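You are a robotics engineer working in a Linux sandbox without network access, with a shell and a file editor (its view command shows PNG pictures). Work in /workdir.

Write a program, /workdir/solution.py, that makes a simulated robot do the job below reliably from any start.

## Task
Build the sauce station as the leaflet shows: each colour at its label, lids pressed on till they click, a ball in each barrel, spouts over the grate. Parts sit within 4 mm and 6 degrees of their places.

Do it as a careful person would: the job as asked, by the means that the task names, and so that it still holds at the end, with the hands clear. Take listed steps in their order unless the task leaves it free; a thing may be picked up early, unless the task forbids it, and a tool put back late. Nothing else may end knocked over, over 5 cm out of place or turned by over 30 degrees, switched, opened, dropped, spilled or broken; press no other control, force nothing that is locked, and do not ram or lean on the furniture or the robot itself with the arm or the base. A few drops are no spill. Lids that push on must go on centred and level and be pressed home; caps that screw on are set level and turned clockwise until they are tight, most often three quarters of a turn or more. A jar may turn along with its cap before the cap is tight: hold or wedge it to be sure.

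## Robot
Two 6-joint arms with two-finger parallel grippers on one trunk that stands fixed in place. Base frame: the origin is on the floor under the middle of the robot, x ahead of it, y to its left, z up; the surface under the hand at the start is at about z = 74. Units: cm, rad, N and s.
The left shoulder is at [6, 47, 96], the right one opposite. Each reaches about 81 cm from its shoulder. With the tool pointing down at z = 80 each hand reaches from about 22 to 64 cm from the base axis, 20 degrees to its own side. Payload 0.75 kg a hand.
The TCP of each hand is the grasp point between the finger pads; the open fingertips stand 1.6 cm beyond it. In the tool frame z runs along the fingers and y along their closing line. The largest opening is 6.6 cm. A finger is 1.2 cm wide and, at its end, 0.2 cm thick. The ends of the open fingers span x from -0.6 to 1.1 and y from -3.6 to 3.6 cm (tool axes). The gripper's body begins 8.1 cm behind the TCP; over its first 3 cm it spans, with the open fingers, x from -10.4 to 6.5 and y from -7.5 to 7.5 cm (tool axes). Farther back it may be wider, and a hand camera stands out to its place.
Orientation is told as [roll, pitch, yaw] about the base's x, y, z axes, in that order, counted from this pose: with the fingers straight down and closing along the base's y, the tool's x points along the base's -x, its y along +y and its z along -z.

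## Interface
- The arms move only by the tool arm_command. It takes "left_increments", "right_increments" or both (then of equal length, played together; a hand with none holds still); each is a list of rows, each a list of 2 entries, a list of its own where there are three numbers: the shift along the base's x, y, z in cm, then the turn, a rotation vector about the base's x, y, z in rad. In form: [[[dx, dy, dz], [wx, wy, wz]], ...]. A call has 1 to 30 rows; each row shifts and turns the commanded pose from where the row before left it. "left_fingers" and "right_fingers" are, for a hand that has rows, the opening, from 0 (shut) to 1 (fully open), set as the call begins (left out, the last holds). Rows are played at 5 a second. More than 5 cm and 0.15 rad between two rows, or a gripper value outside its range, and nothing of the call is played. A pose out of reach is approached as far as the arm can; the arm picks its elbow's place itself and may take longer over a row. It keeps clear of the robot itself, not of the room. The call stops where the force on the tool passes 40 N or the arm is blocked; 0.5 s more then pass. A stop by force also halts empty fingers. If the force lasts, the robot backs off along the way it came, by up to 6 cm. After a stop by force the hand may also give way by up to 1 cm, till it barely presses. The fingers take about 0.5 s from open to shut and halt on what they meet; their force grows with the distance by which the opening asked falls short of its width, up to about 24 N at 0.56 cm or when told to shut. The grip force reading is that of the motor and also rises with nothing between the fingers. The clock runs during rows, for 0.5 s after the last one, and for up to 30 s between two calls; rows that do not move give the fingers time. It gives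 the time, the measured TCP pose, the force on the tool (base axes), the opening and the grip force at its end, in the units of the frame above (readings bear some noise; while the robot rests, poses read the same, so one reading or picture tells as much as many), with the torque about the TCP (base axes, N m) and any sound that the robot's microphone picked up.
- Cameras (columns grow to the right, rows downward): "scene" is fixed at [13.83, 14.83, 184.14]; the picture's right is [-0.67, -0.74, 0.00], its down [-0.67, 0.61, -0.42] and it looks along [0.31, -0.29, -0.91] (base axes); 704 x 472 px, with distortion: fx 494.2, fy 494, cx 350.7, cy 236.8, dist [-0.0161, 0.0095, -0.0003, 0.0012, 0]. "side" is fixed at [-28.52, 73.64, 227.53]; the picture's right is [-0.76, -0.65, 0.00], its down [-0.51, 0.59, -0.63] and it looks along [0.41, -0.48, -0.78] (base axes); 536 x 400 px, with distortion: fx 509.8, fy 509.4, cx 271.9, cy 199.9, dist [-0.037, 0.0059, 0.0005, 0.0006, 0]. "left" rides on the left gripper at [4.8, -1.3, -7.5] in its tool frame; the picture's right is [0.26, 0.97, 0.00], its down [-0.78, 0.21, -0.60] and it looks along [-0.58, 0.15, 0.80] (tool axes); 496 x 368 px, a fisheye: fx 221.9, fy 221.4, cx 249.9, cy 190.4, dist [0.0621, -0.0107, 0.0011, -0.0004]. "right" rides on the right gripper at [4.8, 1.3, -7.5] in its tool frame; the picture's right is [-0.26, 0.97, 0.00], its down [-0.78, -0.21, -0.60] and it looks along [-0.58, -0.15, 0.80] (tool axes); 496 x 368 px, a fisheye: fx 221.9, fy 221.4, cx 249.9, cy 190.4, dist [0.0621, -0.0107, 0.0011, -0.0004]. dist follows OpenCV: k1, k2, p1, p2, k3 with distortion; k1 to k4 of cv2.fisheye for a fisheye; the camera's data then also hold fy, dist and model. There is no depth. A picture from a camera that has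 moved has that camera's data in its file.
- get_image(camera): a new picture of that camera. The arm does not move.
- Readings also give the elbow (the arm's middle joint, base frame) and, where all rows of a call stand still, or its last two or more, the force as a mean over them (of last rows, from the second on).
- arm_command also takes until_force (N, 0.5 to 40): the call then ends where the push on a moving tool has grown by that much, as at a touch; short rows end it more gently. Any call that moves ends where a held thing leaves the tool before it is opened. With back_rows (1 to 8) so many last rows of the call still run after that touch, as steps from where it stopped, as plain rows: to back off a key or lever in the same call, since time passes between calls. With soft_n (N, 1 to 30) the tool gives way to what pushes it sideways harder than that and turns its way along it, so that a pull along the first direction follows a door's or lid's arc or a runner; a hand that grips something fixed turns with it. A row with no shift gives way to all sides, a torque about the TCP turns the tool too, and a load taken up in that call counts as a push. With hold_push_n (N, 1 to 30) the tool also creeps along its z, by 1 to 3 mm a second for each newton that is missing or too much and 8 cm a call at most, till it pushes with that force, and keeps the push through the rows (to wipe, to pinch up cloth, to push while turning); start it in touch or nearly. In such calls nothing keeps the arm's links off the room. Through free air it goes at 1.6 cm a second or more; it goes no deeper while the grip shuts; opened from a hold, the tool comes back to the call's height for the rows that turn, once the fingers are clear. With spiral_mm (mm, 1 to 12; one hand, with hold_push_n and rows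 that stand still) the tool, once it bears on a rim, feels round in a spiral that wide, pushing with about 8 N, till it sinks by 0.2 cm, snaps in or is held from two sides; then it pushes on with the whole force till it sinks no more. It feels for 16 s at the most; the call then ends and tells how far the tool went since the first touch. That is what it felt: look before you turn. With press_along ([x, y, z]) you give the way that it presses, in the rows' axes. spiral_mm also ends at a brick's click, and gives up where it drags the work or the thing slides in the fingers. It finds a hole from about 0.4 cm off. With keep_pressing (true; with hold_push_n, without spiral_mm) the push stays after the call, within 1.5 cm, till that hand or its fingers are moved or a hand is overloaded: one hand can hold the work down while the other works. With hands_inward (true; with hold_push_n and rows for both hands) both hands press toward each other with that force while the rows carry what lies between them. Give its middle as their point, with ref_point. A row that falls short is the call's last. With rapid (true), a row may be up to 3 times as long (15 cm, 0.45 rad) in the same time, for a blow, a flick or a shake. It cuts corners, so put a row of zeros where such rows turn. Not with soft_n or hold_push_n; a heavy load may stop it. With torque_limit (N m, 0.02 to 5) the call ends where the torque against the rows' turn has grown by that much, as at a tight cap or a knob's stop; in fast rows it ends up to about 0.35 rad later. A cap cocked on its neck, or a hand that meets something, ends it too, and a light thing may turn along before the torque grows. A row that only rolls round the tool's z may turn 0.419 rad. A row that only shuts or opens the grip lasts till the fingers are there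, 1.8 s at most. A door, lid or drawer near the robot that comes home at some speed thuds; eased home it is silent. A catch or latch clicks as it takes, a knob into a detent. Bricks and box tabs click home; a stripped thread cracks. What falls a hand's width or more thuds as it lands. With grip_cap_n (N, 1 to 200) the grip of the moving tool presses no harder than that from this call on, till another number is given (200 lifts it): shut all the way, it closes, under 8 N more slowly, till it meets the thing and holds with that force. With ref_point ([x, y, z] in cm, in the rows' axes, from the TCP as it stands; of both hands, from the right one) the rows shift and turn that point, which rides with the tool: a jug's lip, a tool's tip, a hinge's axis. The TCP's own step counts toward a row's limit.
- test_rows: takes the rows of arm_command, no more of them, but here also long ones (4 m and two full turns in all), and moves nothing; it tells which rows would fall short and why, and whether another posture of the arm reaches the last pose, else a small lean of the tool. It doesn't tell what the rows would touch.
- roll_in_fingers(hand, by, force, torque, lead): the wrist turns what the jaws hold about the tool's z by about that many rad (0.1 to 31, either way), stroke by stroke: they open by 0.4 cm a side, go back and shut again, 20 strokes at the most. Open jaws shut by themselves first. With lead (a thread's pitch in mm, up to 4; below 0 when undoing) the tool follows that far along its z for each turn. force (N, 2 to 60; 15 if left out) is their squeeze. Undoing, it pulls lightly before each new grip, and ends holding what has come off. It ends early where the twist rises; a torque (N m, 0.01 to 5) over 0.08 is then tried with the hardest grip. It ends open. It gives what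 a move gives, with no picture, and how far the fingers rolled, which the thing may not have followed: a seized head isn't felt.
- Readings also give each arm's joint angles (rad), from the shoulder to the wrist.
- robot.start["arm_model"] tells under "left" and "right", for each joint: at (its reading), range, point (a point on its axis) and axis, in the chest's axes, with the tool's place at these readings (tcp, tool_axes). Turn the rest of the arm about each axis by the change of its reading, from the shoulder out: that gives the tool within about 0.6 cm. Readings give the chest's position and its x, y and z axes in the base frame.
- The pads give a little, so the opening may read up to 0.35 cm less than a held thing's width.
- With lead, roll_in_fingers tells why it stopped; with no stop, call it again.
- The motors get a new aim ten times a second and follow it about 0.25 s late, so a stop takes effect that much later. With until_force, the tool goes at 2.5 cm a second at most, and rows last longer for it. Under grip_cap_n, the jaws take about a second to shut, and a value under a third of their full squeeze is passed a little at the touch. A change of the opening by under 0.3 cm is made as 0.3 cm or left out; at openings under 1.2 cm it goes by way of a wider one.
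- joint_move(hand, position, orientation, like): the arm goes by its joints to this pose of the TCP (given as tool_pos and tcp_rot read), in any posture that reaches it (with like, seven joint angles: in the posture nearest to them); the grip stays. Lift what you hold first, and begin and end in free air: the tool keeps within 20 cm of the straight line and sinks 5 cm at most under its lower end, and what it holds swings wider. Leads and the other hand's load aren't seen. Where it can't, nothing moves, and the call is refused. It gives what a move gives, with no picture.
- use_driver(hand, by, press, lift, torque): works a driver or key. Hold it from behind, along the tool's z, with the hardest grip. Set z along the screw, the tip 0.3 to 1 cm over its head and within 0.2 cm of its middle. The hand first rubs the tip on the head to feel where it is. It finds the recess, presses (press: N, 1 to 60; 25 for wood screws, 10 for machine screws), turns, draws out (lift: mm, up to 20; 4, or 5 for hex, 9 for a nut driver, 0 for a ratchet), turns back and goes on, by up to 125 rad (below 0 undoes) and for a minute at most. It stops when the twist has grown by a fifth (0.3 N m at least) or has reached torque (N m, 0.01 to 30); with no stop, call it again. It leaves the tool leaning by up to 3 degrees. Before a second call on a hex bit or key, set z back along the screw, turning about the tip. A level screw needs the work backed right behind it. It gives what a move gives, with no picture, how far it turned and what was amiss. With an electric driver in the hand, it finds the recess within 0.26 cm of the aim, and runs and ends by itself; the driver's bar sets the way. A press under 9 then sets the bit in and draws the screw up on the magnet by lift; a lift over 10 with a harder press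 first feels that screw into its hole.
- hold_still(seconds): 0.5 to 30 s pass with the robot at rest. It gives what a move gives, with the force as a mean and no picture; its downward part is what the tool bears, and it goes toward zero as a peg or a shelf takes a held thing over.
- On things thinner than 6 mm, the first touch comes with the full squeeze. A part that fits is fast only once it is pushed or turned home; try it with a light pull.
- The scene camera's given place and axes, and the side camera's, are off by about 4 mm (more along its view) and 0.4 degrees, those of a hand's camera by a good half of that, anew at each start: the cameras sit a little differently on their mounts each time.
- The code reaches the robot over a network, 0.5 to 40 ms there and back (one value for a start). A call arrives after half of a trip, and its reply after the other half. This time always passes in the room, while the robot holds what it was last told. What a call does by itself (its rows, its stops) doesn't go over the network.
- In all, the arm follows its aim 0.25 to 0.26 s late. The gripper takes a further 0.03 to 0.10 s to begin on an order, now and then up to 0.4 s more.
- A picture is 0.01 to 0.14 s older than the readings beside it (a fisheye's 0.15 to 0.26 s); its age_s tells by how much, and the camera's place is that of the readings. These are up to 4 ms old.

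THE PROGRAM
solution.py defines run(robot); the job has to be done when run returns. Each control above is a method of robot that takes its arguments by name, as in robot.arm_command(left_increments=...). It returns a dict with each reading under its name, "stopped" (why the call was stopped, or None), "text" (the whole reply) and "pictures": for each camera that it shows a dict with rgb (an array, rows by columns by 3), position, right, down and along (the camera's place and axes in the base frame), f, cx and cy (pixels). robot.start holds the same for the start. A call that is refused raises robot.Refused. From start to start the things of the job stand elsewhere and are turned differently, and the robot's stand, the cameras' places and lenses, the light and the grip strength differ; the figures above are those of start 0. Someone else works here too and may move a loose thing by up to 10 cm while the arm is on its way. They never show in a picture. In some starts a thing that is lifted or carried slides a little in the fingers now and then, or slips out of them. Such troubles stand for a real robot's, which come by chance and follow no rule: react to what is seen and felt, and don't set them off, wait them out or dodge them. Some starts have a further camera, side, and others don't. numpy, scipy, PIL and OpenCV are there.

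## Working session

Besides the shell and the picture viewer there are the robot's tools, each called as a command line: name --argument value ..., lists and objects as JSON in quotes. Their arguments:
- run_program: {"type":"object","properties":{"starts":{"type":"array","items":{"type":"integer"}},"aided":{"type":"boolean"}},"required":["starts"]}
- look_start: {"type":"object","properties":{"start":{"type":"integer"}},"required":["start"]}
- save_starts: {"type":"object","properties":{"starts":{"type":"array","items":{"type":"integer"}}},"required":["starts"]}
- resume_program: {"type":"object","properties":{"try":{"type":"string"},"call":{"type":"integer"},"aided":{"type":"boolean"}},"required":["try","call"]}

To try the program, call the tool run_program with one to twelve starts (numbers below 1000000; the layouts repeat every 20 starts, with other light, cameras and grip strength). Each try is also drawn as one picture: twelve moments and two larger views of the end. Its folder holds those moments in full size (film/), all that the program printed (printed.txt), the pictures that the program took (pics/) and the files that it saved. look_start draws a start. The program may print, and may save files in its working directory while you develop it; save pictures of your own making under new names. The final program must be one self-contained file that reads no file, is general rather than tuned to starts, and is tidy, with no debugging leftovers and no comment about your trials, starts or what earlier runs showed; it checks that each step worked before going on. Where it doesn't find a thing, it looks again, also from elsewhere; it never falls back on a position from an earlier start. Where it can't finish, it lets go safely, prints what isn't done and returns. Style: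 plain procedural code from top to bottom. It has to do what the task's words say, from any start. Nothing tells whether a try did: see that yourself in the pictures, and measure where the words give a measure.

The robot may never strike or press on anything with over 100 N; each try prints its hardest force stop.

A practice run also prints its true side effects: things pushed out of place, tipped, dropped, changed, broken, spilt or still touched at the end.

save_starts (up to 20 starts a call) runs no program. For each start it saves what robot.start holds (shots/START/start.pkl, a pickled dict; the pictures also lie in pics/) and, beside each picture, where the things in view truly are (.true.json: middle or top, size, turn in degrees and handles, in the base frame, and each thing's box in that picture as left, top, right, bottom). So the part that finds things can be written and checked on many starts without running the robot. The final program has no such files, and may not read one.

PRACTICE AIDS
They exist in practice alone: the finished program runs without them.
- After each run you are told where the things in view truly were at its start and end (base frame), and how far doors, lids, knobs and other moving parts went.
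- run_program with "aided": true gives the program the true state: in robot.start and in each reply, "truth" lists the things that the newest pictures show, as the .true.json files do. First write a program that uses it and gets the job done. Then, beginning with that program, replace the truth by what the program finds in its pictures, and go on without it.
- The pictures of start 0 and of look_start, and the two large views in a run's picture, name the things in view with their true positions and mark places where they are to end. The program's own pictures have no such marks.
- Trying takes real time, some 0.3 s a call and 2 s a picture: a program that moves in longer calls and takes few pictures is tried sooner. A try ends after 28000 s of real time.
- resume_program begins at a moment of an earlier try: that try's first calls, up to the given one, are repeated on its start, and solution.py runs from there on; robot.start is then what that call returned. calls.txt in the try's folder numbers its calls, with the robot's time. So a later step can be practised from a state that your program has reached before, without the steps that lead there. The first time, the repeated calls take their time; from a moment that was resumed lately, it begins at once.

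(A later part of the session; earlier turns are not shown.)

```bash
cd /workdir && sed -n 1,420p src/i_job.py
```

```text
# ---------------------------------------------------------------- building

STEPS = (("grate", "right"), ("jar", "left"), ("lid", "left"), ("barrel", "right"),
         ("ball", "left"), ("spring", "right"), ("plunger", "right"))
# What a part goes into, the height of that thing's mouth, and how far the part's foot sinks below it.
SEATS = {"grate": ("station", APRON_TOP, APRON_TOP - RECESS_FLOOR), "jar": ("station", BLOCK_TOP, BLOCK_TOP - HOLE_FLOOR),
         "lid": ("jar", JAR_TOP, LID_RIM), "barrel": ("lid", LID_TOP, FLANGE_LOW), "ball": ("barrel", BARREL_TOP, -0.15),
         "spring": ("barrel", BARREL_TOP, BARREL_TOP - FLANGE_HIGH),
         "plunger": ("barrel", BARREL_TOP, BARREL_TOP - FLANGE_HIGH - SPRING_TOP + HEAD_LOW)}
GRATE_ROLL, PRESS_WIDTH, PRESS_TIP = 0.28, 3.9, np.array([0.75, 0, FINGERTIP])


def seat(kind, hole):
    """The thing that a part goes into, and the middle of its mouth in that thing's frame."""
    base, height, _ = SEATS[kind]
    if base != "station":
        return BUILT[base, hole], np.array([0, 0, height])
    return base, np.array([(hole - 1) * HOLE_PITCH, HOLE_Y if kind == "jar" else (RECESS_FRONT + RECESS_BACK) / 2, height])


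def over_seat(kind, hole, gap, turn=0.0):
    """A part's pose with its foot so far above the mouth; the grate is rolled away from the block."""
    base, mouth = seat(kind, hole)
    frame = flat_pose(*(apply(where(base), mouth) + (0, 0, gap)), yaw_of(where("station")))
    if kind == "grate":
        frame = frame @ pose((0, -GRATE_Y, 0.2), spin(0, GRATE_ROLL)) @ pose((0, GRATE_Y, 0))
    return frame @ flat_pose(0, 0, 0, turn)


def sink_of(name):
    """How far a held part is lowered into its seat; fingers on a plunger's rod have to stop over the spring."""
    return SEATS[NODES[name]["kind"]][2] - (HEAD_LOW - ROD_GRIP[0] + 1.2) * by_rod(name)


def hover_gap(kind):
    return 4.2 if kind == "plunger" else 2.0


def offset(name, hole, gap):
    """How far a part's foot is from where it should be at this height over the mouth."""
    return where(name)[:3, 3] - over_seat(NODES[name]["kind"], hole, gap)[:3, 3]


def tool_for(name, frame):
    return frame @ inverse(NODES[name]["pose"])


def holds(hand, name):
    """Whether the fingers stand as they do round this part; on a ball's seat ring they stand a little wider."""
    kind = NODES[name]["kind"]
    return -0.6 < ARMS[hand]["width"] - grip_of(name)[2] < (-0.05 if kind == "ball" else 0.4)


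def set_loose(name, frame):
    put(name, "table", inverse(where("table")) @ frame, resting_spread(NODES[name]["kind"], frame))


def set_seated(name, hole):
    kind = NODES[name]["kind"]
    base, mouth = seat(kind, hole)
    put(name, base, flat_pose(*(mouth - (0, 0, SEATS[kind][2])), yaw_of(inverse(where(base)) @ where(name))),
        spread(0.12, 0.15, 1, 4 * (kind in YAW_STEPS)))


def let_fall(name):
    """Notes that a part is loose again, probably under where it last was."""
    frame = where(name)
    set_loose(name, flat_pose(*frame[:2, 3], ground(frame[None, :3, 3])[0], yaw_of(frame)))


def seek(robot, hand, name):
    """Looks for a loose part round its last place, and then from several sides wherever the fixed camera suggests."""
    kind, scene = NODES[name]["kind"], overview(robot)
    sides = ((hand, 1.1, 24, 0), (hand, 0.8, 28, 0.7), (OTHER[hand], 0.8, 28, 0), (hand, 0.9, 24, -0.7))
    if name in TAKEN_FROM:
        CHANGES[name] = new_edges(scene, name)
    for attempt in range(3):
        if attempt == 2:
            CHANGES.pop(name, None)
        if attempt:
            search(CHANGES.get(name, scene), name, where("station")[:3, 3], 45, LEAST_MATCH[kind] - 0.1, fallen=True)
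            NODES[name]["sure"] = False
        for eye, down, distance, aside in sides if attempt else sides[:2]:
            place = apply(where(name), middle_of(kind))
            view = show(robot, eye, place[None], down, distance, bearing(eye, place) + aside)
            if view:
                review(view)
                if search(view, name, place, 16, LEAST_MATCH[kind] + 0.08, fallen=True) or NODES[name]["sure"]:
                    return
        TRIED.append(where(name))
    raise Mishap(f"the {kind} cannot be found")


def choose_grip(usual, name, hole):
    """The hand for a part, and that hand's pose in the part's frame."""
    kind = NODES[name]["kind"]
    for hand in (usual, OTHER[usual]):
        hold, cost = plan_grip(hand, name, over_seat(kind, hole, -sink_of(name)), sink_of(name) + hover_gap(kind))
        note("plan", name, hand, cost, np.degrees(np.pi - lean_of(hold)))  #dev
        if np.isfinite(cost):
            return hand, hold
    NODES[name]["sure"] = False
    raise Mishap(f"the {kind} is out of reach")


def reach_for(robot, hand, name, hold):
    """Brings the open fingers over a part and checks it there; gives the tool's pose for the grip."""
    kind, planned = NODES[name]["kind"], where(name)
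    above = apply(planned, SHAPES[kind]["edges"][:, :3])[:, 2].max() - apply(planned @ hold, (0, 0, grip_of(name)[1]))[2] + 2.2
    ready = raised(hand, posture(hand, planned @ hold), above + 3)
    if clearances(hand, [ready, raised(hand, ready, 6)])[OTHER[hand]].min() < 3:
        travel(robot, OTHER[hand], home(OTHER[hand]))
    travel(robot, hand, ready, FULL_WIDTH)
    sync(robot, hand)
    for last in (False, True):
        view = look(robot, hand)
        review(view)
        if kind == "grate" and not last and search(view, name, where(name)[:3, 3], 4, LEAST_MATCH[kind]):
            observe(view)
        note("before", name, match(view, name))  #dev
        NODES[name]["sure"], frame = shows(view, name), where(name)
        if kind not in ("grate", "plunger"):
            frame = frame @ flat_pose(0, 0, 0, -yaw_of(inverse(planned) @ frame))
        expect(NODES[name]["sure"] and np.linalg.norm((frame - planned)[:3, 3]) < 2 and np.linalg.norm(turn_between(planned, frame)) < 0.2,
               f"the {kind} is not where it was")
        if not last:
            glide(robot, hand, shifted(frame @ hold, (0, 0, above)), width=opening(name, 1.2))
    settle(robot, hand, shifted(frame @ hold, (0, 0, above)), (0, 0, 0), 0.2, 0.6)
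    return frame @ hold


def close_on(robot, hand, name, goal):
    """Lowers the fingers round a part and shuts them; higher up again where they meet a ball's seat ring."""
    kind = NODES[name]["kind"]
    glide(robot, hand, goal, 0.9, opening(name, 0.8))
    note("down", (where(hand) - goal)[:3, 3])  #dev
    expect(np.linalg.norm((where(hand) - goal)[:3, 3]) < 1.1, f"the fingers do not get round the {kind}")
    for lift in (0, 0.15, 0.3):
        settle(robot, hand, shifted(goal, (0, 0, lift)), (0, 0, 0), 0.12, 0.09 if kind == "ball" else 0.22)
        note("at grip", (inverse(goal) @ where(hand))[:3, 3])  #dev
        expect(np.linalg.norm((where(hand) - goal)[:3, 3]) < 0.55, f"the fingers do not get round the {kind}")
        play(robot, hand, [], 0, rest=6)
        note("grip", kind, ARMS[hand]["width"])  #dev
        if holds(hand, name) or kind != "ball" or ARMS[hand]["width"] < BALL_R:
            break
        play(robot, hand, [], opening(name, 0.6), rest=4)
    NODES[name]["sure"] = False
    expect(holds(hand, name), f"the fingers missed the {kind}")


def fetch(robot, usual, name, hole, colour):
    """Takes a part from where it is and lifts it clear."""
    kind = NODES[name]["kind"]
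    TRIED.append(where(name))
    hand, hold = choose_grip(usual, name, hole)
    goal = reach_for(robot, hand, name, hold)
    expect(colour is None or by_colour(kind)[colour] == name, f"the {kind} has another colour")
    close_on(robot, hand, name, goal)
    TAKEN_FROM[name], held = where(name), inverse(where(hand)) @ where(name)
    CHANGES.pop(name, None)
    put(name, hand, shifted(held, (0, -apply(held, (0, 0, grip_of(name)[0]))[1], 0)), spread(0.15, 0.12, 0, 0))
    swing(name, 5 if has_fallen(name) else 1.5)
    rise(robot, hand, max(6, way_out(name)))
    unsettle("jar tray" if kind in ("jar", "lid", "ball") else "pump tray", 0.2)
    view = look(robot, hand)
    note("lifted", name, match(view, name), ARMS[hand]["width"])  #dev
    expect(holds(hand, name), f"the {kind} slipped out")
    if kind != "ball" and (match(view, name) or 1) < 0.2:
        glide(robot, hand, goal, 0.6, free=False)
        let_go(robot, hand, name)
        raise Mishap(f"what the fingers hold does not look like the {kind}")


def way_out(name):
    """How far a held part has to rise to be clear of any seat that it may be in."""
    kind = NODES[name]["kind"]
    feet = np.array([over_seat(kind, hole, 0)[:3, 3] for hole in range(3) if SEATS[kind][0] == "station" or (SEATS[kind][0], hole) in BUILT])
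    near = feet[np.linalg.norm((feet - where(name)[:3, 3])[:, :2], axis=1) < 3]
    return near[0, 2] + hover_gap(kind) - where(name)[2, 3] if len(near) else 0


def let_go(robot, hand, name):
    """Opens the fingers, and draws them out from under the head of a plunger that they have held by its rod."""
    under_head = by_rod(name) and not lies(where(name))
    play(robot, hand, [], opening(name, 1.5 if under_head else 0.4), rest=4)
    set_loose(name, where(name))
    if under_head:
        glide(robot, hand, shifted(where(hand), -3 * unit(where(hand)[:3, 2] * (1, 1, 0))), 0.6, free=False)


def watch(robot, hand, frame, name, postures):
    """Has the other hand look at a held part's foot as it will be in this pose, clear of these postures."""
    sights = np.r_[ring(grip_of(name)[2] / 2, 0, 10)[:, :3], ring(0.8, 1.5, 6)[:, :3]]
    show(robot, OTHER[hand], apply(frame, sights), 0.55, 17, None, postures)


def put_back(robot, hand, name):
    """Sets a held part down where it was taken from."""
    above = shifted(TAKEN_FROM[name], (0, 0, SOCKET_TOP + 0.5))
    postures = [posture(hand, tool_for(name, frame)) for frame in (above, TAKEN_FROM[name])]
    watch(robot, hand, above, name, postures + [raised(hand, postures[0], 4)])
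    travel(robot, hand, raised(hand, postures[0], 2))
    unsettle(name, 0.5)
    for _ in range(3):
        for camera in HANDS:
            look(robot, camera)
        settle(robot, hand, tool_for(name, above), NODES[name]["pose"][:3, 3], 0.08, 0.5)
    glide(robot, hand, tool_for(name, TAKEN_FROM[name]), 0.5, free=False)
    expect(where(name)[2, 3] - TAKEN_FROM[name][2, 3] < 1.0, f"the {NODES[name]['kind']} cannot be put back")
    let_go(robot, hand, name)
    rise(robot, hand, 6)


def line_up(robot, hand, name, hole, turn):
    """Brings a held part to just over its seat, under the eyes of both hands."""
    kind = NODES[name]["kind"]
    loosen(name, spread(0.08, 0.08, 0, 0))
    swing(name, 2)
    for attempt in range(7):
        views = [look(robot, camera) for camera in (OTHER[hand], hand)]
        miss, lean = offset(name, hole, 0.5), turn_between(where(name), over_seat(kind, hole, 0, turn))
        note("align", miss, np.degrees(lean), [match(view, name) for view in views], [match(view, "station") for view in views])  #dev
        expect(holds(hand, name), f"the {kind} slipped out")
        expect(any(shows(view, "station") for view in views), "the station is not where it was")
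        if kind != "ball" and not any(shows(view, name) for view in views):
            unsettle(name, 2)
        elif attempt and np.hypot(*miss[:2]) < 0.07 + 0.02 * attempt and abs(miss[2]) < 0.45 and np.hypot(*lean[:2]) < 0.04:
            return
        else:
            if np.hypot(*miss[:2]) > 0.5 and miss[2] > 0.5:
                glide(robot, hand, tool_for(name, over_seat(kind, hole, 0.5 + miss[2], turn)), 0.8)
            settle(robot, hand, tool_for(name, over_seat(kind, hole, 0.5, turn)), NODES[name]["pose"][:3, 3], 0.06)
    raise Mishap(f"the {kind} cannot be lined up")


def lower(robot, hand, name, hole, turn):
    """Lowers a part into its seat in stages, and checks at each that it has not caught."""
    kind, sink = NODES[name]["kind"], sink_of(name)
    for depth, step in [(1.2, 0.4), (sink, 0.8)] if sink > 2 else [(sink, 0.3)]:
        beyond = 0.25 if depth == sink and kind != "ball" else 0
        glide(robot, hand, tool_for(name, over_seat(kind, hole, -depth - beyond, turn)), step, free=False)
        loosen(name, spread(0.03, 0.2, 0, 0))
        swing(name, 0.5)
        view = look(robot, OTHER[hand])
        miss = offset(name, hole, -depth)
        note("lowered", depth, miss, np.degrees(lean_of(where(name))), match(view, name))  #dev
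        expect(holds(hand, name), f"the {kind} slipped out")
        expect(miss[2] < (0.45 if depth == sink else 0.8) and np.hypot(*miss[:2]) < (0.9 if sink > 1 else 0.45),
               f"the {kind} does not go in")


def inspect(robot, name):
    """Whether a part is seen in or at its seat; looks from other sides and more widely before it says no."""
    top = apply(where(name), [(0, 0, SHAPES[NODES[name]["kind"]]["edges"][:, 2].max())])
    for aside in (None, 0.6, -0.6, 0):
        for eye in HANDS:
            view = look(robot, eye) if aside is None else show(robot, eye, top, 0.8, 20, bearing(eye, top[0]) + aside)
            if view and NODES[name]["kind"] == "plunger" and turn_to_fit(view, name):
                observe(view)
            note("inspect", name, eye, view and match(view, name))  #dev
            NODES[name]["sure"] |= bool(view and shows(view, name, 0.03))
        if NODES[name]["sure"]:
            return True
        if aside:
            unsettle(name, 1.5)
    return False


def sits_right(name, hole):
    """Whether a part is believed to be in its seat, level and turned the right way."""
    kind, frame = NODES[name]["kind"], where(name)
    base, mouth = seat(kind, hole)
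    miss, yaw = frame[:3, 3] - apply(where(base), mouth - (0, 0, SEATS[kind][2])), wrap(yaw_of(frame) - yaw_of(where("station")))
    note("placed", name, miss, np.degrees(lean_of(frame)), np.degrees(yaw))  #dev
    return (np.hypot(*miss[:2]) < 0.4 and abs(miss[2]) < (0.45 if kind == "lid" else 0.35)
            and lean_of(frame) < 0.09 and (kind != "plunger" or abs(yaw) < 0.065))


def unseat(name):
    """Notes that a part has to be taken up again from where it is."""
    set_loose(name, where(name))
    NODES[name]["sure"] = True


def turn_ball(hand, name, hole):
    """A ball has no axis, so the hand may hold it over its seat at any tilt."""
    grips = [grip_on(name, tilt, azimuth) for tilt in TILTS for azimuth in AROUND]
    costs = posture_costs(hand, [over_seat("ball", hole, 0.15) @ grip for grip in grips], opening(name, 0.4), (0, 1.5, 3))
    turn = grips[(costs + 2 * np.repeat(TILTS, len(AROUND)) ** 2).argmin()][:3, :3].T
    put(name, hand, pose(apply(NODES[name]["pose"], (0, 0, BALL_R)) - BALL_R * turn[:, 2], turn), spread(0.05, 0.05, 0, 0))


def choose_turn(hand, name, hole):
    """How a held part is best turned in its seat; a plunger that can only go in askew is set right afterwards."""
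    kind, sink = NODES[name]["kind"], sink_of(name)
    turns = np.array([0, np.pi]) if kind == "grate" else AROUND
    costs = posture_costs(hand, [tool_for(name, over_seat(kind, hole, -sink, turn)) for turn in turns], opening(name, 0.4),
                          (0, 2.5, sink + hover_gap(kind)), has_fallen(name))
    if kind == "plunger":
        costs += np.where(abs(np.sin(turns)) > 0.9, np.inf, (6 if by_rod(name) else 30) * (turns != 0) + wrap(turns) ** 2)
    note("place", name, hole, costs.min(), np.degrees(turns[costs.argmin()]))  #dev
    expect(np.isfinite(costs.min()), f"the {kind}'s seat is out of reach")
    return turns[costs.argmin()]


def place(robot, hand, name, hole):
    """Carries a held part to its seat, lines it up, lowers it, lets go and checks it."""
    kind = NODES[name]["kind"]
    if kind == "ball":
        turn_ball(hand, name, hole)
    turn = choose_turn(hand, name, hole)
    postures = [posture(hand, tool_for(name, over_seat(kind, hole, gap, turn))) for gap in (0.5, hover_gap(kind), -sink_of(name))]
    watch(robot, hand, over_seat(kind, hole, 0.5), name, postures + [raised(hand, postures[2], 6)])
    travel(robot, hand, posture(hand, tool_for(name, over_seat(kind, hole, hover_gap(kind), turn))))
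    line_up(robot, hand, name, hole, turn)
    lower(robot, hand, name, hole, turn)
    let_go(robot, hand, name)
    set_seated(name, hole)
    unsettle("station", 0.1)
    rise(robot, hand, 4)
    rise(robot, hand, 2, FULL_WIDTH)
    confirm(robot, name, hole)


def confirm(robot, name, hole):
    """Counts a part as built in if it is seen to sit right, and as loose if not."""
    kind = NODES[name]["kind"]
    BUILT.pop((kind, hole), None)
    if not (ball_inside(robot, name, hole) if kind == "ball" else inspect(robot, name)):
        let_fall(name)
        raise Mishap(f"the {kind} is not in its seat")
    if kind != "ball" and not sits_right(name, hole):
        unseat(name)
        raise Mishap(f"the {kind} does not sit right")
    BUILT[kind, hole] = name


def dark_disc(view, barrel):
    """Whether a dark disc of a ball's size shows at the bottom of a barrel, whose bare floor is light."""
    shifts = np.array([[(x, y, 0)] for x, y in product(np.linspace(-0.3, 0.3, 7), repeat=2)])
    rims = [project(view, apply(relative(view, barrel)[0], shifts + ring(r, BALL_SEAT, 24)[:, :3])) for r in (0.6, 1.0)]
    inside, outside = (sample(view["rgb"].astype(np.float32), rim).mean(2) + 1 for rim in rims)
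    note("bore", match(view, barrel), np.percentile(outside / inside, 20, axis=1).max(), " ".join(HEARD))  #dev
    return np.percentile(outside / inside, 20, axis=1).max() > 1.095


def ball_inside(robot, name, hole):
    """Looks straight down a barrel, and counts this ball as built in if one lies there."""
    barrel = BUILT["barrel", hole]
    for hand in HANDS:
        travel(robot, OTHER[hand], home(OTHER[hand]))
        joints = overhead(hand, apply(where(barrel), (0, 0, BARREL_TOP)))
        if joints is not None:
            travel(robot, hand, joints, FULL_WIDTH)
            view = look(robot, hand)
            if shows(view, barrel) and dark_disc(view, barrel):
                put(name, barrel, flat_pose(0, 0, BALL_SEAT - BALL_R), np.zeros(6))
                NODES[name]["lost"], BUILT["ball", hole] = True, name
                return True
    return False


def press_lid(robot, hand, name):
    """Presses on a lid with both fingertips, harder and harder, until it clicks."""
    arm, top = ARMS[hand], apply(where(name), (0, 0, LID_TOP))
    turns = [tool_turn(bearing(hand, top) + aside, tilt) for aside in (0, -0.3, 0.3) for tilt in TILTS[2:]]
    costs = posture_costs(hand, [pose(top + (0, 0, 0.3) - turn @ PRESS_TIP, turn) for turn in turns], PRESS_WIDTH, (0, 2.5, 4))
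    costs += [2 * (np.pi - lean_of(turn)) ** 2 for turn in turns]
    expect(np.isfinite(costs.min()), "the lid is out of reach")
    turn = turns[costs.argmin()]
    travel(robot, hand, posture(hand, pose(top + (0, 0, 2.5) - turn @ PRESS_TIP, turn)), PRESS_WIDTH)
    expect(any([shows(look(robot, camera), name) for camera in HANDS]), "the lid is not where it was")
    top = apply(where(name), (0, 0, LID_TOP))
    settle(robot, hand, pose(top + (0, 0, 0.5) - turn @ PRESS_TIP, turn), PRESS_TIP, 0.12)
    touch = posture(hand, pose(top - turn @ PRESS_TIP, turn))
    torque = joint_torques(hand, touch, top, (0, 0, -1))
    rest = touch - expected_lag(hand, touch, np.sign(torque))
    for force in (3, 9, 15, 21, 27):
        play(robot, hand, np.linspace(arm["aim"], rest + force * torque / STIFFNESS, 5)[1:])
        slide = apply(where(hand), PRESS_TIP) - top
        note("press", force, slide, arm["force"], " ".join(HEARD))  #dev
        if "snap" in HEARD and force > 12 or np.linalg.norm(slide) > 1.0:
            break
    play(robot, hand, np.linspace(arm["aim"], rest, 6)[1:])
    unsettle("station", 0.2)
    rise(robot, hand, 4)
    expect("snap" in HEARD, "the lid does not click")


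def recover(robot):
    """Takes the hands clear after a mishap, and notes what they have lost."""
    for hand in HANDS:
        for name in carried(hand):
            unsettle(name)
            if not holds(hand, name):
                let_fall(name)
        if not carried(hand) and ARMS[hand]["width"] < FULL_WIDTH - 0.3:
            play(robot, hand, [], min(ARMS[hand]["width"] + 1.0, FULL_WIDTH), rest=3)
        rise(robot, hand, max([3] + [way_out(name) for name in carried(hand)]))
    for name in FURNITURE:
        unsettle(name, 0.3)


def part_for(hand, kind, hole, colour):
    """The part for a seat: the one that is in it or in a hand, else the one of this colour or the handiest."""
    if (kind, hole) in BUILT or in_hand():
        return BUILT.get((kind, hole)) or in_hand()[0]
    if colour:
        expect(is_loose(by_colour(kind)[colour]), f"there is no {colour} {kind} left")
        return by_colour(kind)[colour]
    loose = [name for name in things() if NODES[name]["kind"] == kind and is_loose(name)]
    return min(loose, key=lambda name: 20 * (not NODES[name]["sure"]) - 40 * (way_out(name) > 0 and np.hypot(*offset(name, hole, 0)[:2]) < 3)
               + min(plan_grip(hand, name, over_seat(kind, hole, 0), 3)[1], 30))


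def assemble(robot, usual, kind, hole, colour):
    """Puts one part into its seat; after a mishap it goes on from what it then sees, and after three with a new grip."""
    name, trouble, failures_in_hand = None, None, 0
```

```bash
cd /workdir && sed -n 420,560p src/i_job.py
```

```text
    name, trouble, failures_in_hand = None, None, 0
    HEARD.clear()
    TRIED.clear()
    for _ in range(12):
        try:
            if trouble:
                was_held = name in in_hand()
                recover(robot)
                failures_in_hand = failures_in_hand + 1 if in_hand() else 0
                if "station" in str(trouble):
                    find_station(robot, OTHER[usual])
                if failures_in_hand >= 3:
                    put_back(robot, NODES[in_hand()[0]]["parent"], in_hand()[0])
                if kind == "ball" and name in TAKEN_FROM and not in_hand() and ball_inside(robot, name, hole):
                    return
                if kind != "ball" and was_held and is_loose(name) and np.hypot(*offset(name, hole, 0)[:2]) < 1.5:
                    set_seated(name, hole)
                    confirm(robot, name, hole)
                if name and colour is None and is_loose(name) and not NODES[name]["sure"]:
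                    with suppress(Mishap):
                        seek(robot, usual, name)
            name = part_for(usual, kind, hole, colour)
            if is_loose(name):
                if not NODES[name]["sure"]:
                    seek(robot, usual, name)
                fetch(robot, usual, name, hole, colour)
            if (kind, hole) not in BUILT:
                place(robot, NODES[name]["parent"], name, hole)
            if kind == "lid":
                press_lid(robot, usual, name)
            return
        except Mishap as mishap:
            note("MISHAP", name, mishap)  #dev
            print("mishap", _Proxy.calls, name, str(mishap)[:90].replace("stopped in ", "").split(";")[0])  #dev
            trouble = mishap
    raise trouble


def find_furniture(robot):
    """Finds the jar tray on the left, the pump tray on the right and the station between them."""
    areas = {"jar tray": (38, 22, TABLE_Z), "pump tray": (45, -34, TABLE_Z), "station": (48, -4, TABLE_Z)}
    for name, centre in areas.items():
        put(name, "table", flat_pose(*centre[:2]), STANDING[name], name)
        NODES[name]["lost"] = True
    view = photograph(robot, "scene")
    for name, centre in areas.items():
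        search(view, name, np.array(centre), 25, 0.3)
    if things():
        observe(view)
    for name, hand, down in product(areas, HANDS, (1.1, 0.8)):
        joints = viewpoint(hand, np.array([areas[name]]), down, 44) if NODES[name]["lost"] else None
        if joints is not None:
            travel(robot, hand, joints)
            search(photograph(robot, hand), name, np.array(areas[name]), 30, LEAST_MATCH[name])
            travel(robot, hand, home(hand))
    for name in areas:
        expect(name in things(), f"the {name} cannot be found")


def survey(robot):
    """Finds the trays, the station and the parts."""
    for hand in HANDS:
        sync(robot, hand)
        follow(robot, hand, swing_path(ARMS[hand]["joints"], home(hand)), FULL_WIDTH)
    find_furniture(robot)
    lay_out_kit()
    for hand, tray, middle in (("left", "jar tray", (0, 10, 3)), ("right", "pump tray", (3, 3, 5))):
        target = apply(where(tray), [middle])
        for down, aside in ((1.1, 0), (0.8, 0.5 if hand == "left" else -0.5)):
            view = show(robot, hand, target, down, 32, bearing(hand, target[0]) + aside)
            if view:
                review(view)
        travel(robot, hand, home(hand))


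def read_labels(robot):
    """The colour that each hole's label asks for."""
    for hand, aside in product(("right", "left"), (0, 0.5, -0.5)):
        if all(f"label {hole}" in HUES for hole in range(3)):
            break
        show(robot, hand, apply(where("station"), [(x, BLOCK_FRONT - 0.2, 5) for x in (-9, 0, 9)]), 0.6, 26,
             yaw_of(where("station")) + np.pi / 2 + aside)
    expect(sum(f"label {hole}" in HUES for hole in range(3)) >= 2, "the labels cannot be read")
    return {int(label[-1]): colour for colour, label in by_colour("label").items()}


def holes_for(kind, hand):
    """The holes in the order in which a hand does them, the farthest first."""
    if kind == "grate":
        return [1]
    return sorted(range(3), key=lambda hole: -np.linalg.norm(over_seat("jar", hole, 0)[:3, 3] - SHOULDER[hand]))


def check_spouts(robot, labels):
    """Looks at the plungers once more, as a hand at one may have brushed another, and sets right any that has turned."""
    for hole in holes_for("plunger", "right"):
        name = BUILT["plunger", hole]
        travel(robot, "left", home("left"))
        loosen(name, spread(0.02, 0.05, 0.2, 3))
        NODES[name]["sure"] = False
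        show(robot, "right", apply(where(name), [(0, y, SPOUT_Z) for y in (0, -3, -6)]), 1.0, 20)
        try:
            confirm(robot, name, hole)
        except Mishap as mishap:
            print("mishap", _Proxy.calls, name, mishap)  #dev
            assemble(robot, "right", "plunger", hole, labels[hole])


def withdraw(robot):
    """Sets down whatever is still held and takes both hands clear."""
    for name in in_hand():
        with suppress(Mishap):
            put_back(robot, NODES[name]["parent"], name)
    for hand in HANDS * 2:
        with suppress(Mishap):
            travel(robot, hand, home(hand), None if carried(hand) else FULL_WIDTH)


def run(robot):
    begin(robot.start)
    to_do = [kind for kind, _ in STEPS]
    try:
        survey(robot)
        bring_station_near(robot)
        labels = read_labels(robot)
        note(labels)  #dev
        for kind, hand in STEPS:
            EARLIER.update(overview(robot))
            for hole in holes_for(kind, hand):
                assemble(robot, hand, kind, hole, labels[hole] if kind in ("jar", "lid", "plunger") else None)
            if kind == "plunger":
                check_spouts(robot, labels)
            to_do.remove(kind)
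        print("The sauce station is built.")
    except (Mishap, robot.Refused) as trouble:
        print(f"Stopped because {trouble}. Steps not done: {', '.join(to_do)}.")
    withdraw(robot)
```

```bash
cd /workdir && cat src/d_vision.py
```

```text
# ---------------------------------------------------------------- seeing

def project(view, points):
    """Pixels of points that are given in the camera's frame."""
    x, y, z, k = points[..., 0], points[..., 1], points[..., 2], view["dist"]
    if view["model"] == "fisheye":
        r = np.sqrt(x * x + y * y) + 1e-9
        angle = np.arctan2(r, z)
        square = angle * angle
        scale = angle * (1 + square * (k[0] + square * (k[1] + square * (k[2] + square * k[3])))) / r
        u, v = x * scale, y * scale
    else:
        x, y = x / z, y / z
        square = x * x + y * y
        scale = 1 + square * (k[0] + square * (k[1] + square * k[4]))
        u = x * scale + 2 * k[2] * x * y + k[3] * (square + 2 * x * x)
        v = y * scale + 2 * k[3] * x * y + k[2] * (square + 2 * y * y)
    return np.stack([view["f"] * u + view["cx"], view["fy"] * v + view["cy"]], -1)


def sample(image, pixels, mode=cv2.INTER_LINEAR):
    return cv2.remap(image, np.asarray(pixels, np.float32), None, mode)


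def with_edges(view, image):
    """The view with this smoothed picture, its noise and a map of its edges' directions."""
    grid = np.dstack(np.meshgrid(np.arange(image.shape[1]), np.arange(image.shape[0]))).astype(np.float32)
    gx, gy = cv2.Sobel(image, -1, 1, 0, scale=0.125), cv2.Sobel(image, -1, 0, 1, scale=0.125)
    doubled = np.dstack([(gx * gx - gy * gy).sum(2), (2 * gx * gy).sum(2)])
    strength = np.sqrt(np.hypot(doubled[..., 0], doubled[..., 1])) + 1e-6
    angle = np.arctan2(doubled[..., 1], doubled[..., 0]) / 2
    across = np.dstack([np.cos(angle), np.sin(angle)])
    crest = (strength >= sample(strength, grid + across)) & (strength > sample(strength, grid - across))
    view = dict(view, image=image, maps={}, noise=max(0.7, float(np.percentile(strength[view["usable"] > 0], 40))))
    view["edges"] = doubled * (crest * view["kept"] * trust(view, strength) / strength ** 2)[..., None].astype(np.float32)
    return view


def prepare(picture, camera):
    rgb = picture["rgb"].astype(np.float32) + 8
    usable = np.zeros(rgb.shape[:2], np.uint8)
    usable[4:-4, 4:-4] = 1
    if picture["model"] == "fisheye":
        rows, columns = np.indices(usable.shape)
        usable[np.hypot(columns - picture["cx"], rows - picture["cy"]) > 1.1 * picture["f"]] = 0
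    view = dict(picture, camera=camera + " camera", dist=[float(k) for k in picture["dist"]], usable=usable, kept=usable)
    return with_edges(view, cv2.GaussianBlur(16 * np.sqrt(rgb), (0, 0), 0.7))


def layer(view, name):
    """The picture in which to look for a thing: a loose ball stands out best by its hue alone."""
    if NODES[name]["kind"] != "ball" or NODES[name]["parent"] in HANDS:
        return view
    if "hues" not in view:
        logs = np.log(cv2.GaussianBlur(view["rgb"].astype(np.float32) + 8, (0, 0), 1.0))
        view["hues"] = with_edges(view, 400 * (logs - logs.mean(2, keepdims=True)))
    return view["hues"]


def trust(view, strength):
    excess = np.maximum(strength - 2 * view["noise"], 0)
    return excess / (excess + 3)


def outline(kind, eye):
    """Points and tangents of a shape's edges as seen from a point, all in the shape's frame."""
    edges = SHAPES[kind]["edges"]
    points, tangents, radius = edges[:, :3], edges[:, 3:6], edges[:, 6:]
    if kind == "ball":
        middle = points.mean(0)
        facing = Rotation.align_vectors([eye - middle], [(0, 0, 1)])[0].as_matrix()
        return middle + (points - middle) @ facing.T, tangents @ facing.T
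    axis, sight = unit(tangents), eye - points
    sight = sight - axis * (sight * axis).sum(1, keepdims=True)
    lead = np.minimum(radius / (np.linalg.norm(sight, axis=1, keepdims=True) + 1e-9), 0.99)
    return points + radius * (lead * unit(sight) + np.sqrt(1 - lead ** 2) * np.cross(axis, unit(sight))), tangents


def behind(kind, points, eye, margin):
    """Which points a shape's solids hide from the eye, all in the shape's frame."""
    ray = eye - points
    ray[abs(ray) < 1e-9] = 1e-9
    hidden = np.zeros(len(points), bool)
    for low, high in SHAPES[kind]["boxes"]:
        a, b = (low - margin - points) / ray, (high + margin - points) / ray
        hidden |= np.minimum(np.maximum(a, b).min(1), 1) > np.maximum(np.minimum(a, b).max(1), 0)
    for x, y, r, low, high in SHAPES[kind]["cylinders"]:
        a, b, off = (low - margin - points[:, 2]) / ray[:, 2], (high + margin - points[:, 2]) / ray[:, 2], points[:, :2] - (x, y)
        square, cross = (ray[:, :2] ** 2).sum(1), (off * ray[:, :2]).sum(1)
        root = np.sqrt(np.maximum(cross ** 2 - square * ((off ** 2).sum(1) - (r + margin) ** 2), 0))
        hidden |= (np.minimum(np.minimum(np.maximum(a, b), (root - cross) / square), 1)
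                   > np.maximum(np.maximum(np.minimum(a, b), -(root + cross) / square), 0))
    for x, y, r, z in SHAPES[kind]["mouths"]:
        exits = points[:, :2] + ray[:, :2] * ((z - points[:, 2]) / ray[:, 2])[:, None]
        hidden &= (np.hypot(*(points[:, :2] - (x, y)).T) > r) | (np.hypot(*(exits - (x, y)).T) > r) | (eye[2] < z)
    return hidden


def robot_balls(hand, joints=None, width=None):
    """One arm and its gripper as balls in the base frame."""
    joints = (ARMS[hand]["joints"] if joints is None else joints) + NODES[hand + " joints"]["pose"]
    balls = hand_balls(hand, ARMS[hand]["width"] if width is None else width)
    return np.r_[np.c_[apply(forward(hand, joints)[0] @ NODES[hand]["pose"], balls[:, :3]), balls[:, 3]], arm_balls(hand, joints)]


def things():
    return [name for name, node in NODES.items() if node["kind"] and name not in HANDS and not node["lost"]]


def unblocked(eye, points, owners, balls):
    """Which points of the base frame neither these balls nor the other things hide from an eye."""
    reach = np.linalg.norm(points - eye, axis=1, keepdims=True)
    along = (points - eye) / reach @ (balls[:, :3] - eye).T
    hit = (((balls[:, :3] - eye) ** 2).sum(1) - along ** 2 < (balls[:, 3] + 0.12) ** 2) & (along < reach) & (along > 0)
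    seen = ~hit.any(1) | np.isin(owners, HANDS)
    for name in things():
        test = np.nonzero(seen & (owners != name))[0]
        into = inverse(where(name))
        seen[test] = ~behind(NODES[name]["kind"], apply(into, points[test]), apply(into, eye), -0.02)
    return seen


def in_sight(view, points, owners):
    """Which points of the base frame show in the picture."""
    camera = where(view["camera"])
    local = apply(inverse(camera), points)
    seen = local[:, 2] > 0.3 * np.linalg.norm(local, axis=1)
    if seen.any():
        seen[seen] = sample(view["usable"], project(view, local[seen])[None], cv2.INTER_NEAREST)[0] > 0
    balls = np.vstack([robot_balls(hand) for hand in HANDS])
    balls = balls[apply(inverse(camera), balls[:, :3])[:, 2] > balls[:, 3]]
    seen[seen] = unblocked(camera[:3, 3], points[seen], owners[seen], balls)
    return seen


def own_outline(name, eye):
    """A thing's edges that it does not hide itself, from an eye in its frame: points, tangents, groups."""
    kind = NODES[name]["kind"]
    points, tangents = outline(kind, eye)
    keep = np.ones(len(points), bool) if kind in ("ball", "spring") else ~behind(kind, points, eye, -0.03)
    return points[keep], tangents[keep], SHAPES[kind]["group"][keep]


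def visible_edges(view, names):
    """For each thing that shows, its visible edges in its own frame."""
    eye, frames = where(view["camera"])[:3, 3], {name: where(name) for name in names}
    found = {name: own_outline(name, apply(inverse(frames[name]), eye)) for name in names}
    owners = np.repeat(names, [len(found[name][0]) for name in names])
    seen = in_sight(view, np.vstack([apply(frames[name], found[name][0]) for name in names]), owners)
    return {name: [part[seen[owners == name]] for part in found[name]] for name in names if seen[owners == name].sum() >= 6}


def rate(view, points, tangents, frames, blur):
    """For many poses in the camera's frame: how much of these edges the picture shows, from -1 to 1."""
    if blur not in view["maps"]:
        view["maps"][blur] = np.clip(cv2.GaussianBlur(view["edges"], (0, 0), blur) * blur * 2.5, -1, 1)
    points, tangents, scores = points.astype(np.float32), tangents.astype(np.float32), []
    for part in np.array_split(frames.astype(np.float32), 1 + len(frames) * len(points) // 40000):
        turns = part[:, :3, :3].transpose(0, 2, 1)
        places = points @ turns + part[:, None, :3, 3]
        pixels = project(view, places)
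        run = project(view, places + tangents @ turns) - pixels
        du, dv, edges = run[..., 0], run[..., 1], sample(view["maps"][blur], pixels)
        length = np.sqrt(du * du + dv * dv) + 1e-6
        weight = np.minimum(length, 4)
        match = (edges[..., 0] * (dv * dv - du * du) - edges[..., 1] * 2 * du * dv) / length ** 2
        scores.append((weight * np.maximum(match, -0.2)).sum(1) / weight.sum(1))
    return np.concatenate(scores)


def best_step(view, points, tangents, frame, cov, blurs):
    """The step of a pose, drawn with this covariance, that best lays the edges on the picture's."""
    keep = RANDOM.permutation(len(points))[:260]
    values, vectors = np.linalg.eigh(cov)
    root = vectors * np.sqrt(np.maximum(values, 0))
    draws = RANDOM.normal(size=(900, 6)) * 1.2
    draws[0] = 0
    for blur in blurs:
        scores = rate(view, points[keep], tangents[keep], frame @ nudges(draws @ root.T), blur) - 0.003 * (draws ** 2).sum(1)
        best = draws[np.argsort(-scores)[:30]]
        picks = RANDOM.integers(30, size=(2, 420))
        draws = np.r_[best, best[np.minimum(*picks)] + 0.6 * RANDOM.normal(size=(420, 30)) @ (best - best.mean(0)) / np.sqrt(30)]
    return root @ best[:4].mean(0)


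def relative(view, name):
    """A thing's pose in the camera's frame, and the matrix from the filter's errors to steps of that pose."""
    (camera, camera_twist), (frame, twist) = locate(view["camera"]), locate(name)
    twist, back = twist - camera_twist, frame[:3, :3].T
    return inverse(camera) @ frame, np.r_[back @ (twist[:3] + np.cross(twist[3:].T, frame[:3, 3]).T), back @ twist[3:]]


def edge_rows(view, frame, points, tangents):
    """Pixels, normals and weights of edge points, and how a step of the pose moves them across the edge."""
    places = apply(frame, points)
    pixels = project(view, places)
    slopes = np.stack([(project(view, places + 1e-3 * axis) - pixels) * 1e3 for axis in frame[:3, :3].T], -1)
    run = np.einsum("nij,nj->ni", slopes, tangents)
    normals = unit(run[:, ::-1] * (1, -1))
    across = np.einsum("ni,nij->nj", normals, slopes)
    return pixels, normals, np.minimum(np.linalg.norm(run, axis=1) / 4, 1), np.c_[across, np.cross(points, across)]


def edge_offsets(view, pixels, normals, sigma):
    """How far along its normal the likeliest edge lies from each pixel, and the trust in that edge."""
    offsets = np.arange(-2.5 * sigma - 1.5, 2.5 * sigma + 1.6, 0.5)
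    spots = pixels[:, None] + offsets[:, None] * normals[:, None]
    left, middle, right = (sample(view["image"], spots + side * (normals[:, None, ::-1] * (1, -1))) for side in (-1.3, 0, 1.3))
    profile = (left + middle + right) / 3
    slope = np.linalg.norm(profile[:, 2:] - profile[:, :-2], axis=2)
    askew = np.linalg.norm(left - right, axis=2)[:, 2:-2] / 2.6
    before, peak, after = slope[:, :-2], slope[:, 1:-1], slope[:, 2:]
    worth = (peak >= before) * (peak > after) * trust(view, 1.3 * peak) * (askew < 0.6 * peak + 0.5)
    pick = (np.arange(len(pixels)), (worth * np.exp(-0.5 * (offsets[2:-2] / (1.5 * sigma)) ** 2)).argmax(1))
    fine = 0.25 * (before - after)[pick] / np.minimum((before - 2 * peak + after)[pick], -1e-6)
    return offsets[2:-2][pick[1]] + np.clip(fine, -0.25, 0.25), worth[pick]


def evidence(view, frame, edges, sigma):
    """What a thing's edges tell of its pose: information matrix and vector, share found, amount in view."""
    points, tangents, groups = edges
    pixels, normals, weights, rows = edge_rows(view, frame, points, tangents)
    offsets, worth = edge_offsets(view, pixels, normals, sigma)
    found = (weights * (worth > 0.1) * (abs(offsets) < 1.1)).sum() / weights.sum()
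    sure = weights * worth / (1 + (offsets / (1.5 * sigma)) ** 2) ** 2 / (0.5 ** 2 + sigma ** 2)
    both = np.c_[rows, offsets]
    gram = both.T @ (sure[:, None] * both)
    for group in np.unique(groups):
        member = groups == group
        common, bias = sure[member] @ both[member], 0.2 ** 2 + (0.02 * np.linalg.norm(rows[member, :3], axis=1).mean()) ** 2
        gram -= np.outer(common, common) / (sure[member].sum() + 1 / bias)
    return gram[:6, :6], gram[:6, 6], found, weights.sum()


def pixel_doubt(view, frame, edges, cov):
    rows = edge_rows(view, frame, *edges[:2])[3]
    return np.sqrt(((rows @ cov) * rows).sum(1).mean())


def blurs_for(doubt):
    return (6, 4, 4, 2.5, 2.5, 1.5, 1.5) if doubt > 8 else (2.5, 2.5, 1.5, 1.5) if doubt > 3.5 else (1.5, 1.5, 1)


def observe(view, names=None):
    """Fits the things' edges and updates the filter; gives for each the share and amount of its edges found."""
    names, own = list(names or things()), NODES[view["camera"]]["parent"]
    if own and ARMS[own]["width"] > FULL_WIDTH - 0.06 and not carried(own):
        names.append(own)
    cov, total = FILTER["cov"], np.zeros(len(FILTER["cov"]))
    seen = visible_edges(view, names)
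    standing = [name for name in seen if not any(rides_on(name, hand) for hand in HANDS)]

    # Coarse search: first for the camera against all that stands, then for each thing that is still in doubt.
    rough = cov
    leader = sorted(standing, key=lambda name: -len(seen[name][0]))[:1]
    for name, together in [(name, standing) for name in leader] + [(name, [n for n in seen if rides_on(n, name)]) for name in seen]:
        frame, link = relative(view, name)
        local_cov = link @ rough @ link.T
        doubt = pixel_doubt(view, frame, seen[name], local_cov)
        if doubt > 1.5:
            moves = [inverse(frame) @ relative(view, member)[0] for member in together]
            points = np.vstack([apply(move, seen[member][0]) for move, member in zip(moves, together)])
            tangents = np.vstack([seen[member][1] @ move[:3, :3].T for move, member in zip(moves, together)])
            step = best_step(layer(view, name), points, tangents, frame, local_cov, blurs_for(doubt))
            rows = edge_rows(view, frame, points, tangents)[3]
            firm = rows.T @ rows / len(rows) * 8
            gain = rough @ link.T @ np.linalg.solve(np.eye(6) + firm @ local_cov, firm)
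            if together is not standing and rate(layer(view, name), points, tangents, frame @ nudges(step[None]), 1.5)[0] < 0.2:
                continue
            rough, total = rough - gain @ link @ rough, total + gain @ step
            correct(gain @ step)
            if doubt > 4:
                seen.update(visible_edges(view, names))

    # Fine fit of all together; a thing whose edges are mostly missing has no say.
    report = {}
    for sigma in (2.0, 1.3, 0.9, 0.7, 0.7):
        if sigma == 0.9:
            seen = visible_edges(view, names)
        info, pull = np.zeros_like(cov), np.zeros(len(cov))
        for name, edges in seen.items():
            frame, link = relative(view, name)
            matrix, vector, found, amount = evidence(layer(view, name), frame, edges, sigma)
            report[name] = (found, amount)
            if sigma > 1 or found > 0.35:
                info, pull = info + link.T @ matrix @ link, pull + link.T @ vector
        after = np.linalg.solve(np.eye(len(cov)) + cov @ info, cov)
        step = after @ (pull + info @ total) - total
        correct(step)
        total = total + step
    FILTER["cov"] = (after + after.T) / 2
    return report


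def carried(hand):
    return [name for name in things() if rides_on(name, hand)]


def in_hand():
    return carried("left") + carried("right")
```

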